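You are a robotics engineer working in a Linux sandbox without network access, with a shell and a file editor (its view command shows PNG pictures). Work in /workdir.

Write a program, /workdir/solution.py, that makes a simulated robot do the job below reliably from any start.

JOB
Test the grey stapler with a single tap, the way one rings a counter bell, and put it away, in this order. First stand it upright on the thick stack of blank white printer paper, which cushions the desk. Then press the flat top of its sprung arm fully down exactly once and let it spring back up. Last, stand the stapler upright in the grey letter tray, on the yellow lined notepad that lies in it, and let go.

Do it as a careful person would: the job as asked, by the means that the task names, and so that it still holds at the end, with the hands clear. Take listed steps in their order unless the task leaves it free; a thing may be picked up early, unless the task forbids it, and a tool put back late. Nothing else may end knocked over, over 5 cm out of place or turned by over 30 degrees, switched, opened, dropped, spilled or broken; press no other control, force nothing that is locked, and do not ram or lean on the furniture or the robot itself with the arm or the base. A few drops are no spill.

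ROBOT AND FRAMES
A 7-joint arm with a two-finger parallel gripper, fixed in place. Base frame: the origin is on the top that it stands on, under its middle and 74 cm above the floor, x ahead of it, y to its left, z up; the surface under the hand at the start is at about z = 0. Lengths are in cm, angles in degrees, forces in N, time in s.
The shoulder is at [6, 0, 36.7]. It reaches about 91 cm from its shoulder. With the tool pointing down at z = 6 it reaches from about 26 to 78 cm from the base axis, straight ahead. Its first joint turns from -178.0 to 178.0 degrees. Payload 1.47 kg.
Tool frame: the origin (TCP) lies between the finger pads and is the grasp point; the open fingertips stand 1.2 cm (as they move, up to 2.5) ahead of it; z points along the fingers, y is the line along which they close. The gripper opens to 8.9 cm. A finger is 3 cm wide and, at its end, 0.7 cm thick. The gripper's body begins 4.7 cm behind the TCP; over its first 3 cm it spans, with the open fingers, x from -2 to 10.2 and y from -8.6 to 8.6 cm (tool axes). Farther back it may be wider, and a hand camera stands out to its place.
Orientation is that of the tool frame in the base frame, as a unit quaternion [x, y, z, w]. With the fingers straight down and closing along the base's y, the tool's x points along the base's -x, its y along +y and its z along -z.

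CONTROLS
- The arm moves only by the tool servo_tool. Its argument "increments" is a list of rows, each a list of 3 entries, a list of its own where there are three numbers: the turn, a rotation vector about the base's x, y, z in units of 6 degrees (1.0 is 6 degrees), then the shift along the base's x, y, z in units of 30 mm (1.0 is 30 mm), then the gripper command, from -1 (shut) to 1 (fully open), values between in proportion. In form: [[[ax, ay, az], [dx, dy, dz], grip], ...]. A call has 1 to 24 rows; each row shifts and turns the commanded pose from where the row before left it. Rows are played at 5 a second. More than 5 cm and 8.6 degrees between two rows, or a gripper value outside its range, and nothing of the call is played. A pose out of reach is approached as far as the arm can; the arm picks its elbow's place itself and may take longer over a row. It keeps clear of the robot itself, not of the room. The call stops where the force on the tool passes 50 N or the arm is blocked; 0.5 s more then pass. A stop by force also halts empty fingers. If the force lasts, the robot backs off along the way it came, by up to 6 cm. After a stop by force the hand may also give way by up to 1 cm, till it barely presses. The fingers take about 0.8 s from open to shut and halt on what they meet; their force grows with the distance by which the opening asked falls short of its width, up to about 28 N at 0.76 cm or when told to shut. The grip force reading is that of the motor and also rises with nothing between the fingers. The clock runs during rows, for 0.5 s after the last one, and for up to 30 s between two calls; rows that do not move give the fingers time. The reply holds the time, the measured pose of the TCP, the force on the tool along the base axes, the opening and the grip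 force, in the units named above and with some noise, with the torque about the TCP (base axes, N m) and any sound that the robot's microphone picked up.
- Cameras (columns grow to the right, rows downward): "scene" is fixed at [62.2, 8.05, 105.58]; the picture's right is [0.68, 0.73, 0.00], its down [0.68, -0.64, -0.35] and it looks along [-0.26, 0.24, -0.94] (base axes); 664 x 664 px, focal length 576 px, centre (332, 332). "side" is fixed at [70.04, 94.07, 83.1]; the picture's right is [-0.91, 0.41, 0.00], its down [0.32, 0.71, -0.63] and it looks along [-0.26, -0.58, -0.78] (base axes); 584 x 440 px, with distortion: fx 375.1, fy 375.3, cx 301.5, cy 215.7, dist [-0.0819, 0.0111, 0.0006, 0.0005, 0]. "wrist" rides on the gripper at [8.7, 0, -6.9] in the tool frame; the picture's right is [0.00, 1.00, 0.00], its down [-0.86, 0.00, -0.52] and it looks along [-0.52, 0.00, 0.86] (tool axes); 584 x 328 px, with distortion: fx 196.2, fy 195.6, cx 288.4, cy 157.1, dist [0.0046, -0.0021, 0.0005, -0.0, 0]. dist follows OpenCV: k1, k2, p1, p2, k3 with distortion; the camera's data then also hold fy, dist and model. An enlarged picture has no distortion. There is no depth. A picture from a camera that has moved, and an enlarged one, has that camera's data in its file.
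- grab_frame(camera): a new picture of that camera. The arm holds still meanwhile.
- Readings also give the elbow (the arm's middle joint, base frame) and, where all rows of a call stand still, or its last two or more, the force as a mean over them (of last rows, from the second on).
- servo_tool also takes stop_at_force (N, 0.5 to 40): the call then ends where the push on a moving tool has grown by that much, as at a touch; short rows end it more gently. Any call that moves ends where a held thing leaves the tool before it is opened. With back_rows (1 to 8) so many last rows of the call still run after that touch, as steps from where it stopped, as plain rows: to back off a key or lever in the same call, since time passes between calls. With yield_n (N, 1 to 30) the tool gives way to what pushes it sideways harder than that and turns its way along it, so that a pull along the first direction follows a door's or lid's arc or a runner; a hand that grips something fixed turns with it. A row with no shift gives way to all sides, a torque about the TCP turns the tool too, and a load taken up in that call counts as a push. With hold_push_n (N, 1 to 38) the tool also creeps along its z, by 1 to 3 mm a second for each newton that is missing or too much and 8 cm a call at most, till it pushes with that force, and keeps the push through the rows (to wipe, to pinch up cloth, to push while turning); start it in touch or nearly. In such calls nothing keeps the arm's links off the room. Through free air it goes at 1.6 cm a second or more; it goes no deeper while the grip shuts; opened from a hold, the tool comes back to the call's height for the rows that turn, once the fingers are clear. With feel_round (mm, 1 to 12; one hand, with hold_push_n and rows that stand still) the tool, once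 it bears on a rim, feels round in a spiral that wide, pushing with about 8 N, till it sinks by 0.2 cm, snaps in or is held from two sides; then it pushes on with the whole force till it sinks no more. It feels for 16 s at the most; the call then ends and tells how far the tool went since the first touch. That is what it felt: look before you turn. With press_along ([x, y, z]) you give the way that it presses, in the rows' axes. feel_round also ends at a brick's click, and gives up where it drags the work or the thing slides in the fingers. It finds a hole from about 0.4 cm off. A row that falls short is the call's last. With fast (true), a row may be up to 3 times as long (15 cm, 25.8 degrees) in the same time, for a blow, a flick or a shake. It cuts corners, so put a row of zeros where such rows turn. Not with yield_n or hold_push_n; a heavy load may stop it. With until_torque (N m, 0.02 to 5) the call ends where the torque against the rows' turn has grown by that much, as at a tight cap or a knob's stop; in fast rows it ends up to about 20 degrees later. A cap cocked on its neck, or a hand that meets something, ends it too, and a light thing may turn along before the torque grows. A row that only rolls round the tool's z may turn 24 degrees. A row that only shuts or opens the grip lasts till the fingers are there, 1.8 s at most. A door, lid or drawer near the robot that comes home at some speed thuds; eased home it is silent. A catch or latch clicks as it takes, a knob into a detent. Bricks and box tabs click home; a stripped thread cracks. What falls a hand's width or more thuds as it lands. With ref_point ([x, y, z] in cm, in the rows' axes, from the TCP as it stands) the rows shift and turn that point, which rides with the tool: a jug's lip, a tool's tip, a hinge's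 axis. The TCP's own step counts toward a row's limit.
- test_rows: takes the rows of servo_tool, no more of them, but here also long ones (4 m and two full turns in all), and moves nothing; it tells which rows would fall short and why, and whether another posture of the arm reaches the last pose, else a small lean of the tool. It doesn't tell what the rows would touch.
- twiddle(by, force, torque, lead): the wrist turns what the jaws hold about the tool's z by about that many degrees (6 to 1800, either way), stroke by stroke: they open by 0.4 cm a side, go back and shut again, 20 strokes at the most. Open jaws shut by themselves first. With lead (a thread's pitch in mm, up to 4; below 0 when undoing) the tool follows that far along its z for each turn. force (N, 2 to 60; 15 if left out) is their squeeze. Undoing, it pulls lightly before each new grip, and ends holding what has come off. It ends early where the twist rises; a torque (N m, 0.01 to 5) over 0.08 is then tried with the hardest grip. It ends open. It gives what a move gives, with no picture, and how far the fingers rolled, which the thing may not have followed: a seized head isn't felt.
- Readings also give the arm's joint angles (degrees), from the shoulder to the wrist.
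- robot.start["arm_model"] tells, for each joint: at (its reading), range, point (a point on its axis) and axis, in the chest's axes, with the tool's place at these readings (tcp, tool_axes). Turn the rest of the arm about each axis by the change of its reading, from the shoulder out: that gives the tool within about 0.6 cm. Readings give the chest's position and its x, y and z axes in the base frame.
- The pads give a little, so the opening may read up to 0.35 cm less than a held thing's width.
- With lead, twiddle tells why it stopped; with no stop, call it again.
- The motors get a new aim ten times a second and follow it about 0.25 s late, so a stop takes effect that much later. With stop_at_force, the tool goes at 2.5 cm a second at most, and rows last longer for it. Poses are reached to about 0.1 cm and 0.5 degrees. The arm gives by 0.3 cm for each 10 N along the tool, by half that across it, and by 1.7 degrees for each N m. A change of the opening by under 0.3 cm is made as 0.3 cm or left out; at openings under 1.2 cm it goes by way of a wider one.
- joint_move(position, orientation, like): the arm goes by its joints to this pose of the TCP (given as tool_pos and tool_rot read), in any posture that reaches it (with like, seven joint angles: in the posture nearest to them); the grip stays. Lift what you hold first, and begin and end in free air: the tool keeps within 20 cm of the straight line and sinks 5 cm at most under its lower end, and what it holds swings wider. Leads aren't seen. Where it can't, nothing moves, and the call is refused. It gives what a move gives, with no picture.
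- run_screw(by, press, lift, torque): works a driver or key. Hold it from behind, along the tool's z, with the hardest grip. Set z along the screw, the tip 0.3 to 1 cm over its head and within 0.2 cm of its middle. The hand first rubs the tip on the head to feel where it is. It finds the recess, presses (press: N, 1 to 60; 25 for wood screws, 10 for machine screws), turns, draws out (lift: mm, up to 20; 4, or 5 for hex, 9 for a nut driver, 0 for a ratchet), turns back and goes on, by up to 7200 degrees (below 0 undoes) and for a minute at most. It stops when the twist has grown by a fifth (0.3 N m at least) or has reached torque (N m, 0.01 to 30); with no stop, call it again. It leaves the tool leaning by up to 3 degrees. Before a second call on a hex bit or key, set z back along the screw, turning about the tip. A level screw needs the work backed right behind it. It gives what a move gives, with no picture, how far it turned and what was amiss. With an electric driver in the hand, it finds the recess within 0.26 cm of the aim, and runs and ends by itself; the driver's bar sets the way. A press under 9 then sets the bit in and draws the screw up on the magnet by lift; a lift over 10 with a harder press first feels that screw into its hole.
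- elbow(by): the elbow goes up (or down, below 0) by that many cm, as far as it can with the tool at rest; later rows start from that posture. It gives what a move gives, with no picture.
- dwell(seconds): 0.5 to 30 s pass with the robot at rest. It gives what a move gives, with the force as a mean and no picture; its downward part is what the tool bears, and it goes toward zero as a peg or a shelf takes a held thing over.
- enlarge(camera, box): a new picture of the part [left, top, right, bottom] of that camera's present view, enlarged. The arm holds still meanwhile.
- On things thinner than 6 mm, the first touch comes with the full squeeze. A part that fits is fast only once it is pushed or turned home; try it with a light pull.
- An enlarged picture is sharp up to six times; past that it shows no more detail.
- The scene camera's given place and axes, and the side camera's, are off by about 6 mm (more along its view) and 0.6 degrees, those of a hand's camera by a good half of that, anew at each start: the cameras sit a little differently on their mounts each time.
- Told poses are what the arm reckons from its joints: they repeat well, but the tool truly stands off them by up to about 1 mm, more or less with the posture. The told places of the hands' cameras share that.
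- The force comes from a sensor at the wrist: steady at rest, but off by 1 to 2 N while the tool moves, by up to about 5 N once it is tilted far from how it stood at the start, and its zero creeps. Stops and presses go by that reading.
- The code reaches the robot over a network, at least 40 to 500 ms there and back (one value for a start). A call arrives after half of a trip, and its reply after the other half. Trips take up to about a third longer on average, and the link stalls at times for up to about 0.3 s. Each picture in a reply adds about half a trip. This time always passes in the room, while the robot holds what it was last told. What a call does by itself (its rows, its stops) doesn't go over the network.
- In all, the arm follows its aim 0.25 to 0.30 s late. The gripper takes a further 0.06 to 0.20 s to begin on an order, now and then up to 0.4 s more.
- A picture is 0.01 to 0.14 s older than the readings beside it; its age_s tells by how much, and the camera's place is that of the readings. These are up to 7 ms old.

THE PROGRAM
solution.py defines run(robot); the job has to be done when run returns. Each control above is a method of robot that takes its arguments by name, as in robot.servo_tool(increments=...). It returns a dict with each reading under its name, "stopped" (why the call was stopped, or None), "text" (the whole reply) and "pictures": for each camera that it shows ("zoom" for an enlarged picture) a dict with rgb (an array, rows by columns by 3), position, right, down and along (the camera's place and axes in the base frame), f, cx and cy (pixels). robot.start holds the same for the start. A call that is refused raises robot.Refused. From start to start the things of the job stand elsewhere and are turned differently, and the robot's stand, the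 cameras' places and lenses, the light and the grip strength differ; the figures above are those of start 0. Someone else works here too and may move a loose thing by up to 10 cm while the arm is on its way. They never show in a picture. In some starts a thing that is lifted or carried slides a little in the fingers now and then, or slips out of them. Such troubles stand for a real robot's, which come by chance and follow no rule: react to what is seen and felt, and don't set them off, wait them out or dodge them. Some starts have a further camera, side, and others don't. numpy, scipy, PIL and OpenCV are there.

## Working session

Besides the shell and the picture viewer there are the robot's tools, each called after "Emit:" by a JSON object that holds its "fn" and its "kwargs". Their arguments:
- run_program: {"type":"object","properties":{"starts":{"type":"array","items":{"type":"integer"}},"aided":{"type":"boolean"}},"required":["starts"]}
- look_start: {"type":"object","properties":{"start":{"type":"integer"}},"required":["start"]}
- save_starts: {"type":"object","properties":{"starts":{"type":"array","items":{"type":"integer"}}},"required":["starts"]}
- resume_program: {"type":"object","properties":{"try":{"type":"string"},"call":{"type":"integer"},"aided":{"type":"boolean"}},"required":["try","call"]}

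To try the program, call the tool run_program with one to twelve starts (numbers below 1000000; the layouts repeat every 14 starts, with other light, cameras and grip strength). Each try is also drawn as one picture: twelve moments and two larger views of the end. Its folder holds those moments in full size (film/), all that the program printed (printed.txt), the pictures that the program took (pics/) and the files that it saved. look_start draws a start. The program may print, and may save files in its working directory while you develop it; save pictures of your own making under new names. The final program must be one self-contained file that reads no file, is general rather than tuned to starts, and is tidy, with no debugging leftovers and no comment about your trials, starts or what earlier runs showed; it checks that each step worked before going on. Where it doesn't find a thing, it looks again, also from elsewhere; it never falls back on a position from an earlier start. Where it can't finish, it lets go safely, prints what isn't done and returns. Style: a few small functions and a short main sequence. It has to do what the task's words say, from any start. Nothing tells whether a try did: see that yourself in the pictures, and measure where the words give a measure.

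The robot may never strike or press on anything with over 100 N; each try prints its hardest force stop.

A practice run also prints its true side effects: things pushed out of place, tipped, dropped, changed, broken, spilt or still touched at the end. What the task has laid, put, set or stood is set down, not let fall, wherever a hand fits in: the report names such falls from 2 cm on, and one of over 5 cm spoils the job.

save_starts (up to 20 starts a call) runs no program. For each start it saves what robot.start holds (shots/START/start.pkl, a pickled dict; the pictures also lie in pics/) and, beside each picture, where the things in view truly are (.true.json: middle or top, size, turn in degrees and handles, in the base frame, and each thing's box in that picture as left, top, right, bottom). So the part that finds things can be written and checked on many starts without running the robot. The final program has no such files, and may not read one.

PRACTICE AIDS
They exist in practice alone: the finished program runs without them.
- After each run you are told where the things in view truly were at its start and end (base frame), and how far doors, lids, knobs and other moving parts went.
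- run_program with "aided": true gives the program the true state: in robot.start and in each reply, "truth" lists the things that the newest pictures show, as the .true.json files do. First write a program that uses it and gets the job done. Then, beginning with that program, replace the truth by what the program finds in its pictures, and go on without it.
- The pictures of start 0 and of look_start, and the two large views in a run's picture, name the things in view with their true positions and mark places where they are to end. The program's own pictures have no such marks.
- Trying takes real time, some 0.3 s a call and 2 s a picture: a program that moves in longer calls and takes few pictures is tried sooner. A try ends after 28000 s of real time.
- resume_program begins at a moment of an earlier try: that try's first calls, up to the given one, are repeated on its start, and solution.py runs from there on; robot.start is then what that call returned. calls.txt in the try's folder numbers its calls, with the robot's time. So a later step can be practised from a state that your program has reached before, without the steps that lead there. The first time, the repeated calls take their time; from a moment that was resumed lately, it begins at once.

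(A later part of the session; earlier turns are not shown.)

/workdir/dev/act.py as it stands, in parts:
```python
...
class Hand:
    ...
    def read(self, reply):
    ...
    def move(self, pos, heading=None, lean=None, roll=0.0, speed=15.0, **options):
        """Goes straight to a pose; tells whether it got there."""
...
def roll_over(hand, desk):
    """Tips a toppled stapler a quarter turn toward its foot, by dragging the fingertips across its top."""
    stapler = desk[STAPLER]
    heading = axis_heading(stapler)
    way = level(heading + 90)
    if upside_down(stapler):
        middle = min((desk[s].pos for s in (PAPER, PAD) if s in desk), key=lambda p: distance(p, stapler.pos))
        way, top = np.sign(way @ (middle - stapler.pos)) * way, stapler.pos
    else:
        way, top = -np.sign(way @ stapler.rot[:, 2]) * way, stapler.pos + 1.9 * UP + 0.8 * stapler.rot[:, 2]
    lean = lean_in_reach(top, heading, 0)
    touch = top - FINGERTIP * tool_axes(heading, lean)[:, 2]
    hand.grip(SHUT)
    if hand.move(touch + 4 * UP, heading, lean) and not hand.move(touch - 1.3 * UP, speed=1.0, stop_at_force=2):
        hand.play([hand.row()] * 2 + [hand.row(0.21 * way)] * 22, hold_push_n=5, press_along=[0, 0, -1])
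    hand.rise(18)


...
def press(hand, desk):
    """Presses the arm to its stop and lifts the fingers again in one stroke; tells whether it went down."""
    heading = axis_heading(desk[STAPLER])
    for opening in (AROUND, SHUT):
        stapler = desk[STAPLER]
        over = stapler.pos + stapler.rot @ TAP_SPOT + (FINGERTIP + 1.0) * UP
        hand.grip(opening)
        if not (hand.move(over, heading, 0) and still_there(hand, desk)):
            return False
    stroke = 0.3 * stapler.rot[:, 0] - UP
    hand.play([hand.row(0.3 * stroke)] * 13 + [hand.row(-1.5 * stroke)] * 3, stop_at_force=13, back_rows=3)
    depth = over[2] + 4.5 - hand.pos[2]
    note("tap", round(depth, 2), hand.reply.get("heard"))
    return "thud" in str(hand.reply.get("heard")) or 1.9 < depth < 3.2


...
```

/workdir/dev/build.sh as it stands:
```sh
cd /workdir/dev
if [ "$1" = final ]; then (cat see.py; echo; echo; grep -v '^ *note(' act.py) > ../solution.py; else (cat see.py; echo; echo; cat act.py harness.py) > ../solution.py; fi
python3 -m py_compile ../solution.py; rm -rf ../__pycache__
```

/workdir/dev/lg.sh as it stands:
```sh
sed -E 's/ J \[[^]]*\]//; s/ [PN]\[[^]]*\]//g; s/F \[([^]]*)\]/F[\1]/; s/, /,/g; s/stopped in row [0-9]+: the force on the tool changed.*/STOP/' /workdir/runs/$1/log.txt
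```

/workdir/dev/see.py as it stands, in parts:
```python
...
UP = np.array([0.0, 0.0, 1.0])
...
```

```bash
cd /workdir/dev; python3 - <<'E'
s=open('act.py').read()
s=s.replace('''    if hand.move(touch + 4 * UP, heading, lean) and not hand.move(touch - 1.3 * UP, speed=1.0, stop_at_force=2):
''','''    if (hand.move(touch + 4 * UP, heading, lean) and not hand.move(touch - 1.3 * UP, speed=1.0, stop_at_force=2)
            and hand.pos[2] > touch[2] - 0.45):
''')
open('act.py','w').write(s)
E
grep -h 'roll_over>move.*stopped' ../runs/029_*/log.txt | cut -c1-70; sh lg.sh 020_start40 | grep -E 'press|# tap' | cut -c1-170; for f in ../runs/00[2-4]_*/printed.txt; do echo $f; head -c 1500 $f; done
```

```text
57 pick_up>roll_over>move 90.2 [52.9, 30.4, 7.4] h47 l-0 r-0 F [0.3, 0
68 pick_up>roll_over>move 117.5 [56.2, 27.6, 5.4] h44 l0 r-0 F [-0.4, 
78 pick_up>roll_over>move 142.2 [57.4, 25.6, 6.2] h46 l0 r0 F [-0.4, 0
53 pick_up>roll_over>move 72.3 [50.4, 31.5, 7.4] h-54 l-0 r0 F [0.3, 0
50 pick_up>roll_over>move 73.0 [28.8, 41.4, 5.8] h53 l0 r-0 F [-0.1, 0
113 pick_up>roll_over>move 180.9 [37.7, 37.5, 6.2] h64 l-0 r-0 F [0.2,
123 pick_up>roll_over>move 204.9 [37.5, 38.0, 6.2] h54 l-0 r0 F [-0.1,
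48 pick_up>roll_over>move 76.3 [36.4, 50.4, 6.1] h25 l-0 r-0 F [-0.8, 
39 tap>press>move 49.2 [48.3,31.4,10.4] h41 l0 r-0 F[0.1,0.8,0.0] g 5.96 S[51.0,34.0,2.8] y42 t0 arm -0.0  
40 tap>press>still_there>look wrist
41 tap>press>grip 50.8 [48.3,31.4,10.4] h41 l0 r-0 F[0.0,0.1,0.1] g 0.0 S[51.0,34.0,2.8] y42 t0 arm -0.0  
42 tap>press>move 51.6 [48.1,31.4,10.4] h42 l0 r-0 F[0.1,0.3,0.1] g 0.0 S[51.0,34.0,2.8] y42 t0 arm -0.0  
43 tap>press>still_there>look wrist
44 tap>press 55.9 [48.6,31.9,12.6] h42 l0 r-0 F[0.1,0.1,0.0] g 0.0 S[51.0,34.0,2.8] y42 t0 arm -0.0  thud
  # tap 2.28 thud
../runs/002_start0/printed.txt
6.04 times; it has an f, cx and cy of its own {'position': array([ 62.2 ,   8.05, 105.58]), 'right': array([0.6826, 0.7308, 0.    ]), 'down': array([ 0.6839, -0.6388, -0.3524]), 'along': array([-0.2575,  0.2405, -0.9358]), 'f': 3474.7, 'cx': 627.8, 'cy': 90.5, 'age_s': 0.045, 'rgb': (664, 664, 3)}
4.00 times; it has an f, cx and cy of its own {'position': array([70.04, 94.07, 83.1 ]), 'right': array([-0.9114,  0.4115,  0.    ]), 'down': array([ 0.3191,  0.7069, -0.6313]), 'along': array([-0.2597, -0.5753, -0.7756]), 'f': 1500.1, 'cx': 245.5, 'cy': 377.6, 'age_s': 0.045, 'rgb': (443, 584, 3)}
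time: 2.7
tool_pos: [30.67, 18.37, 23.56]
tool_rot: [-0.465, 0.885, 0.002, 0.0]
contact_force: [0.2, -0.2, 0.0]
ft_torque: [0.04, 0.04, 0.0]
finger_gap: 8.88
finger_force: 0.1
joint angles: [81.6, -34.0, -45.6, 155.4, -29.4, 53.6, -175.6]
elbow: [7.79, -13.7, 63.1]
joints allow a turn about the tool's z of: [360.0, -30.0]
chest position: [0.01, -0.01, 36.71]
chest axes: [[1.0, 0.0, 0.0], [0.0, 1.0, 0.0], [0.0, 0.0, 1.0]] [] ['stopped', 'text', 'time', 'tool_pos', 'tool_rot', 'contact_force', 'ft_torque', 'finger_gap', 'finger_force', 'joint angles', 'elbow', "joints allow a turn about the tool's z of", 'chest position', 'chest axes', 'truth', 'pictures']
{'position': array([25.69, 11.19, 30.62]), 'right': array([-0.8215,  0.5703,  0.0025]), 'down': array([0.4882, 0.701 , 0.5198]), 'along': array([ 0.2947,  0.4282, -0.8543]), 'f': 457.4, 'cx': 295.2, 'cy': 205.9, 'age_s': 0.024, 'rgb': (32../runs/003_start0/printed.txt
 3.8 [33.68, 22.35, 25.09] F [0.1, -0.3, 0.5] T [0.03, 0.02, -0.01] gap 8.88 0.1 [133.2, -90.6, -66.8, 139.4, -72.6, 105.5, -175.1] None []
hover 5.7 [33.55, 22.41, 24.92] F [0.1, -0.4, 0.3] T [0.06, 0.02, 0.01] gap 8.88 0.1 [147.1, -115.9, -56.5, 138.4, -84.0, 131.0, -175.2] None []
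    {'centre': [33.6, 22.4, 1.6], 'yaw': 55.0, 'tilt': 0} -0.0
down 6.6 [33.41, 22.41, 24.91] F [0.1, -0.1, 0.2] T [0.03, 0.02, 0.01] gap 8.88 0.1 [147.4, -115.6, -56.6, 138.1, -83.5, 131.2, -175.4] None []
    {'centre': [33.6, 22.4, 1.6], 'yaw': 55.0, 'tilt': 0} -0.0
shut 8.3 [33.42, 22.41, 24.91] F [0.0, -0.4, 0.1] T [0.07, 0.01, 0.01] gap 0.0 23.1 [147.4, -115.7, -56.6, 138.1, -83.5, 131.1, -175.4] None [('mean force', [0.02, -0.3, 0.12])]
dw 9.4 [33.42, 22.41, 24.91] F [0.0, -0.2, 0.0] T [0.04, 0.01, 0.01] gap 0.0 23.5 [147.4, -115.7, -56.6, 138.1, -83.5, 131.1, -175.4] None [('mean force', [0.0, -0.31, 0.15])]
time: 9.4
tool_pos: [33.42, 22.41, 24.91]
tool_rot: [0.741, -0.672, 0.0, 0.004]
contact_force: [0.0, -0.2, 0.0]
mean force: [0.0, -0.31, 0.15]
ft_torque: [0.04, 0.01, 0.01]
finger_gap: 0.0
finger_force: 23.5
joint angles: [147.4, -115.7, -56.6, 138.1, -83.5, 131.1, -175.4]
elbow: [31.7, -11.19, 26.6]
chest position: [0.01, -0.01, 36.71]
chest axes: [[1.0, 0.0, 0.0], [0.0, 1.0, 0.0], [0.0, 0.0, 1.0]]
    {'centre': [33.6, 22.4, 1.6], 'yaw': 55.0, 'tilt': 0} -0.0
lift 10.5 [33.33, 22.48, 24.9] F [0.2, -0.1, 0.2] T [0.02, 0.03, 0.0] gap 0.0 23.2 [147.5, -115.6, -56.6, 138.2, -83.4, 131.1../runs/004_start0/printed.txt
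hover 4.0 [33.6, 22.46, 19.92] F [0.1, -0.2, 0.3] T [0.02, 0.02, 0.01] gap 8.88 0.1 [37.5, -9.1, 1.7, 150.3, 0.4, 39.0, -15.8] None []
    {'centre': [33.6, 22.4, 1.6], 'yaw': 55.0, 'tilt': 0} -0.0
down 11.0 [33.6, 22.45, 4.17] F [0.3, -0.2, 0.1] T [0.03, 0.05, 0.0] gap 8.88 0.1 [37.6, 22.2, 0.9, 150.6, -2.6, 7.1, -14.1] None []
    {'centre': [33.6, 22.4, 1.6], 'yaw': 55.0, 'tilt': 0} -0.0
shut 13.1 [33.59, 22.45, 4.19] F [0.1, 0.2, 0.3] T [-0.05, 0.04, 0.0] gap 3.51 27.5 [38.1, 22.2, 0.6, 150.5, -2.8, 7.4, -13.8] None []
dw 14.2 [33.59, 22.45, 4.19] F [0.1, 0.2, 0.7] T [-0.05, 0.03, 0.0] gap 3.51 27.6 [38.1, 22.2, 0.6, 150.5, -2.8, 7.4, -13.8] None [('mean force', [0.14, 0.19, 0.52])]
time: 14.2
tool_pos: [33.59, 22.45, 4.19]
tool_rot: [0.886, 0.463, 0.0, 0.001]
contact_force: [0.1, 0.2, 0.7]
mean force: [0.14, 0.19, 0.52]
ft_torque: [-0.05, 0.03, 0.0]
finger_gap: 3.51
finger_force: 27.6
joint angles: [38.1, 22.2, 0.6, 150.5, -2.8, 7.4, -13.8]
elbow: [18.5, 9.91, 61.93]
chest position: [0.01, -0.01, 36.71]
chest axes: [[1.0, 0.0, 0.0], [0.0, 1.0, 0.0], [0.0, 0.0, 1.0]]
    {'centre': [33.6, 22.4, 1.6], 'yaw': 55.0, 'tilt': 0} 0.0
lift 16.1 [33.6, 22.39, 9.07] F [0.1, 0.1, -2.3] T [-0.02, 0.03, 0.0] gap 3.51 28.4 [36.5, 11.2, 2.2, 152.4, -1.8, 16.4, -14.8] None []
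dw 17.2 [33.6, 22.38, 9.06] F [0.1, -0.1, -2.2] T [0.0, 0.04, 0.0] gap 3.51 28.1 [36.5, 11.2, 2.2, 152.4, -1.8, 16.4, -14.8] None [('mean force', [0.06, 0.13, -2.17])]
    {'centre': [33.6, 22.4, 6.5], 'yaw': 55.0,
```

```bash
cd /workdir/dev; cat > ../solution.py <<'E'
import numpy as np
def show(tag, r):
    T={x["name"]:x for x in r.get("truth",[])}
    print(tag, r["time"], r["tool_pos"], r["contact_force"], T.get("stapler arm",{}).get("now"), T.get("stapler",{}).get("centre"), T.get("stapler",{}).get("tilt"), (r["stopped"] or "")[:110], r.get("heard"))
def run(robot):
    nose=np.array([np.cos(np.radians(42)),np.sin(np.radians(42)),0]); p0=np.array(robot.start["tool_pos"])
    T={x["name"]:x for x in robot.start.get("truth",[])}
    if "stapler arm" in T and (np.array(T["stapler arm"]["centre"])-T["stapler"]["centre"])@nose<0: nose=-nose
    else: nose=nose*np.sign((p0-[51,34,0])@nose)
    st=0.3*nose-[0,0,1]
    row=lambda v:[[0,0,0],[float(x)/3 for x in v],-1]
    def home(r): 
        d=p0-np.array(r["tool_pos"]); return robot.servo_tool(increments=[row(d/4)]*4)
    for k in range(14):
        r=robot.servo_tool(increments=[row(0.25*st)]); show("step",r)
        if r["contact_force"][2]>22: break
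    show("home",home(r))
    for v,f in ((0.3,13),(0.5,13),(0.5,10)):
        r=robot.servo_tool(increments=[row(v*st)]*int(3.9/v),stop_at_force=f); show(f"stop {v} {f}",r); show("home",home(r))
        r=robot.servo_tool(increments=[row(v*st)]*int(3.9/v)+[row(-1.5*st)]*3,stop_at_force=f,back_rows=3); show(f"tap {v} {f}",r); print(r["text"][:400]); show("home",home(r))
E
```

```text
(no output)
```

Emit:
{"fn": "resume_program", "kwargs": {"try": "020_start40", "call": 43, "aided": true}}

```text
start 40: the program ran to its end; ended at 89 s after 27 calls; force stops 0; side effects: none; picture: runs/030_start40/film.png
truly, at the start (base frame, cm): stapler middle [32.2, 40.2, 1.6], turned 11.0 degrees; printer paper stack middle [50.9, 34.0, 0.6], turned -45.0 degrees; stapler arm middle [32.3, 40.3, 4.1], turned to -0.0 degrees (shut 0.0, open 9.0); letter tray top [67.2, 53.0, 0.4], turned -135.0 degrees; booklet middle [47.8, 6.3, 0.7], its own corners [[38.5, -2.3, 0.3], [39.3, -2.5, 0.5], [44.0, 17.9, 0.1], [43.3, 18.1, 0.0]], 52% lying open; note sheet middle [47.4, 4.7, 0.9], its own corners [[38.6, -1.7, 0.3], [51.5, -5.4, 1.2], [56.3, 11.1, 1.2], [43.3, 14.8, 0.1]], 100% lying open; letter z key middle [56.3, 10.5, 0.7], slid to -0.0 (shut 0.0, open 0.1); control key middle [57.4, 14.8, 0.6], slid to -0.0 (shut 0.0, open 0.1); letter d key middle [55.9, 7.1, 0.8], slid to -0.0 (shut 0.0, open 0.1); letter s key middle [57.1, 8.5, 0.8], slid to -0.0 (shut 0.0, open 0.1); left shift key middle [58.3, 12.9, 0.7], slid to -0.0 (shut 0.0, open 0.1); right arrow key middle [41.3, -4.5, 0.6], slid to -0.0 (shut 0.0, open 0.1); up arrow key middle [44.1, -4.1, 0.7], slid to -0.0 (shut 0.0, open 0.1); letter a key middle [58.4, 10.0, 0.8], slid to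 -0.0 (shut 0.0, open 0.1); letter t key middle [55.3, 3.3, 0.9], slid to -0.0 (shut 0.0, open 0.1); keyboard middle [52.7, 2.3, 0.5], turned -130.0 degrees
truly, at the end (base frame, cm): stapler middle [51.1, 34.0, 2.8], turned 42.0 degrees; printer paper stack middle [51.0, 34.0, 0.6], turned -45.0 degrees; stapler arm middle [51.2, 34.1, 5.3], turned to -0.0 degrees (shut 0.0, open 9.0); letter tray top [67.2, 53.0, 0.4], turned -135.0 degrees; control key middle [57.4, 14.8, 0.6], slid to -0.0 (shut 0.0, open 0.1); function key middle [56.1, 13.2, 0.6], slid to -0.0 (shut 0.0, open 0.1); left shift key middle [58.3, 12.9, 0.7], slid to -0.0 (shut 0.0, open 0.1); letter z key middle [56.3, 10.5, 0.7], slid to -0.0 (shut 0.0, open 0.1); caps lock key middle [60.0, 12.0, 0.8], slid to -0.0 (shut 0.0, open 0.1); letter a key middle [58.4, 10.0, 0.8], slid to -0.0 (shut 0.0, open 0.1); tab key middle [61.6, 11.0, 0.9], slid to -0.0 (shut 0.0, open 0.1); letter s key middle [57.1, 8.5, 0.8], slid to -0.0 (shut 0.0, open 0.1); booklet middle [47.8, 6.3, 0.7], its own corners [[38.5, -2.3, 0.3], [39.3, -2.5, 0.5], [44.0, 17.9, 0.1], [43.3, 18.1, 0.0]], 52% lying open; letter q key middle [60.1, 9.2, 0.9], slid to -0.0 (shut 0.0, open 0.1); letter d key middle [55.9, 7.1, 0.8], slid to -0.0 (shut 0.0, open 0.1); letter w key middle [58.9, 7.7, 0.9], slid to -0.0 (shut 0.0, open 0.1)
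truly, parts that move: stapler arm turns from 0 (shut) to 9 (open) degrees: -0 at the start, -0 to 9 on the way, -0 at the end; letter z key slides from 0 (shut) to 1 (open) mm: -0 at the start, -0 to -0 on the way, -0 at the end; control key slides from 0 (shut) to 1 (open) mm: -0 at the start, -0 to -0 on the way, -0 at the end; letter d key slides from 0 (shut) to 1 (open) mm: -0 at the start, -0 to -0 on the way, -0 at the end; letter s key slides from 0 (shut) to 1 (open) mm: -0 at the start, -0 to -0 on the way, -0 at the end; left shift key slides from 0 (shut) to 1 (open) mm: -0 at the start, -0 to -0 on the way, -0 at the end; right arrow key slides from 0 (shut) to 1 (open) mm: -0 at the start, -0 to -0 on the way, -0 at the end; up arrow key slides from 0 (shut) to 1 (open) mm: -0 at the start, -0 to -0 on the way, -0 at the end
.59, 30.92, 8.28] [-1.9, -1.3, 4.8] 8.0 [51.1, 34.0, 2.8] 0 stopped in row 8: the force on the tool changed by as much as was asked; the commanded pose now lies on the ro thud
home 68.0 [48.08, 31.4, 10.24] [0.0, 0.2, 0.0] -0.0 [51.1, 34.0, 2.8] 0  None
tap 0.3 13 71.9 [48.62, 31.83, 12.57] [0.0, 0.0, -0.2] -0.0 [51.1, 34.0, 2.8] 0  thud
time: 71.9
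tool_pos: [48.62, 31.83, 12.57]
tool_rot: [0.934, 0.358, 0.0, 0.001]
contact_force: [0.0, 0.0, -0.2]
ft_torque: [0.0, 0.0, 0.0]
finger_gap: 0.0
finger_force: 22.6
joint angles: [28.2, 29.1, 8.9, 113.9, -7.2, 37.4, -0.3]
elbow: [22.2, 9.62, 59.82]
joints allow a turn about the tool's z of: [220.0, -210.0]
a touch in row 11; it went on from row 14
chest position: [-0.0, 0.0, 36.7]
chest a
home 73.3 [48.1, 31.38, 10.4] [0.1, 0.3, 0.1] -0.0 [51.1, 34.0, 2.8] 0  None
stop 0.5 13 75.5 [47.62, 30.96, 8.32] [-1.8, -0.5, 4.9] 7.9 [51.1, 34.0, 2.8] 0 stopped in row 7: the force on the tool changed by as much as was asked; the commanded pose now lies on the ro thud
home 76.9 [48.18, 31.34, 10.17] [-0.1, 0.0, 0.1] -0.0 [51.1, 34.0, 2.8] 0  None
tap 0.5 13 80.1 [48.62, 31.78, 12.59] [0.0, 0.0, -0.3] -0.0 [51.1, 34.0, 2.8] 0  thud
time: 80.1
tool_pos: [48.62, 31.78, 12.59]
tool_rot: [0.934, 0.358, 0.001, 0.001]
contact_force: [0.0, 0.0, -0.3]
ft_torque: [0.0, -0.01, 0.0]
finger_gap: 0.0
finger_force: 22.8
joint angles: [28.0, 29.1, 9.1, 114.0, -7.4, 37.4, -0.2]
elbow: [22.2, 9.5, 59.79]
joints allow a turn about the tool's z of: [220.0, -210.0]
a touch in row 7; it went on from row 8
chest position: [-0.0, 0.0, 36.7]
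chest 
home 81.5 [48.19, 31.46, 10.43] [0.2, 0.0, 0.2] -0.0 [51.1, 34.0, 2.8] 0  None
stop 0.5 10 83.5 [47.76, 30.97, 8.34] [-1.1, -0.6, 4.8] 7.7 [51.1, 34.0, 2.8] 0 stopped in row 7: the force on the tool changed by as much as was asked; the commanded pose now lies on the ro thud
home 84.9 [48.12, 31.4, 10.16] [0.0, 0.0, -0.2] -0.0 [51.1, 34.0, 2.8] 0  None
tap 0.5 10 88.0 [48.6, 31.83, 12.62] [-0.1, 0.1, -0.2] -0.0 [51.1, 34.0, 2.8] 0  thud
time: 88.0
tool_pos: [48.6, 31.83, 12.62]
tool_rot: [0.934, 0.358, 0.001, 0.0]
contact_force: [-0.1, 0.1, -0.2]
ft_torque: [0.0, -0.01, 0.0]
finger_gap: 0.0
finger_force: 22.6
joint angles: [27.8, 29.1, 9.3, 114.0, -7.6, 37.4, 0.0]
elbow: [22.19, 9.48, 59.8]
joints allow a turn about the tool's z of: [220.0, -210.0]
a touch in row 6; it went on from row 8
chest position: [-0.0, 0.0, 36.7]
chest ax
home 89.4 [48.2, 31.44, 10.34] [0.0, 0.0, 0.1] -0.0 [51.1, 34.0, 2.8] 0  None
```

```bash
cd /workdir; cat runs/030_start40/printed.txt | grep -E '^(step|home|stop|tap)' | cut -c1-220
```

```text
step 52.5 [48.05, 31.4, 10.2] [0.1, 0.1, 0.0] -0.0 [51.0, 34.0, 2.8] 0  None
step 53.3 [48.02, 31.26, 9.98] [-0.1, 0.2, 0.0] -0.0 [51.0, 34.0, 2.8] 0  None
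step 54.1 [47.9, 31.24, 9.66] [0.0, 0.2, 0.2] -0.0 [51.0, 34.0, 2.8] 0  None
step 54.9 [47.92, 31.23, 9.49] [-0.5, -0.4, 1.8] 0.3 [51.0, 34.0, 2.8] 0  None
step 55.8 [47.86, 31.17, 9.24] [-0.7, 0.8, 2.0] 2.0 [51.0, 34.0, 2.8] 0  None
step 56.6 [47.8, 31.12, 9.04] [0.7, 0.8, 2.5] 3.4 [51.0, 34.0, 2.8] 0  None
step 57.4 [47.7, 31.05, 8.74] [-0.3, -0.2, 3.6] 5.3 [51.0, 34.0, 2.8] 0  None
step 58.2 [47.68, 31.01, 8.59] [-0.2, 0.8, 3.8] 6.2 [51.0, 34.0, 2.8] 0  None
step 59.0 [47.63, 30.96, 8.36] [0.3, 0.1, 4.4] 7.6 [51.0, 34.0, 2.8] 0  None
step 59.8 [47.59, 30.94, 8.2] [0.2, 0.0, 4.9] 8.6 [51.0, 34.0, 2.8] 0  thud
step 60.6 [47.59, 30.94, 8.14] [-1.2, -1.1, 8.9] 9.0 [51.0, 34.0, 2.8] 0  None
step 61.4 [47.6, 30.94, 8.13] [-2.4, -1.1, 13.1] 9.0 [51.0, 34.0, 2.8] 0  None
step 62.2 [47.6, 30.94, 8.12] [-2.8, -2.6, 16.9] 9.0 [51.0, 34.0, 2.8] 0  None
step 63.0 [47.6, 30.95, 8.1] [-4.9, -3.4, 22.5] 9.0 [51.0, 34.0, 2.8] 0  None
home 64.4 [47.78, 31.11, 9.22] [-0.5, 0.2, 2.1] 2.0 [51.1, 34.0, 2.8] 0  None
stop 0.3 13 66.6 [47.59, 30.92, 8.28] [-1.9, -1.3, 4.8] 8.0 [51.1, 34.0, 2.8] 0 stopped in row 8: the force on the tool changed by as much as was asked; the commanded pose now lies on the ro thud
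home 68.0 [48.08, 31.4, 10.24] [0.0, 0.2, 0.0] -0.0 [51.1, 34.0, 2.8] 0  None
tap 0.3 13 71.9 [48.62, 31.83, 12.57] [0.0, 0.0, -0.2] -0.0 [51.1, 34.0, 2.8] 0  thud
home 73.3 [48.1, 31.38, 10.4] [0.1, 0.3, 0.1] -0.0 [51.1, 34.0, 2.8] 0  None
stop 0.5 13 75.5 [47.62, 30.96, 8.32] [-1.8, -0.5, 4.9] 7.9 [51.1, 34.0, 2.8] 0 stopped in row 7: the force on the tool changed by as much as was asked; the commanded pose now lies on the ro thud
home 76.9 [48.18, 31.34, 10.17] [-0.1, 0.0, 0.1] -0.0 [51.1, 34.0, 2.8] 0  None
tap 0.5 13 80.1 [48.62, 31.78, 12.59] [0.0, 0.0, -0.3] -0.0 [51.1, 34.0, 2.8] 0  thud
home 81.5 [48.19, 31.46, 10.43] [0.2, 0.0, 0.2] -0.0 [51.1, 34.0, 2.8] 0  None
stop 0.5 10 83.5 [47.76, 30.97, 8.34] [-1.1, -0.6, 4.8] 7.7 [51.1, 34.0, 2.8] 0 stopped in row 7: the force on the tool changed by as much as was asked; the commanded pose now lies on the ro thud
home 84.9 [48.12, 31.4, 10.16] [0.0, 0.0, -0.2] -0.0 [51.1, 34.0, 2.8] 0  None
tap 0.5 10 88.0 [48.6, 31.83, 12.62] [-0.1, 0.1, -0.2] -0.0 [51.1, 34.0, 2.8] 0  thud
home 89.4 [48.2, 31.44, 10.34] [0.0, 0.0, 0.1] -0.0 [51.1, 34.0, 2.8] 0  None
```

```bash
cd /workdir/dev; python3 - <<'E'
s=open('act.py').read()
s=s.replace("[hand.row(0.3 * stroke)] * 13 + [hand.row(-1.5 * stroke)] * 3, stop_at_force=13","[hand.row(0.5 * stroke)] * 8 + [hand.row(-1.5 * stroke)] * 3, stop_at_force=10")
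open('act.py','w').write(s)
E
sh build.sh
```

```text
(no output)
```

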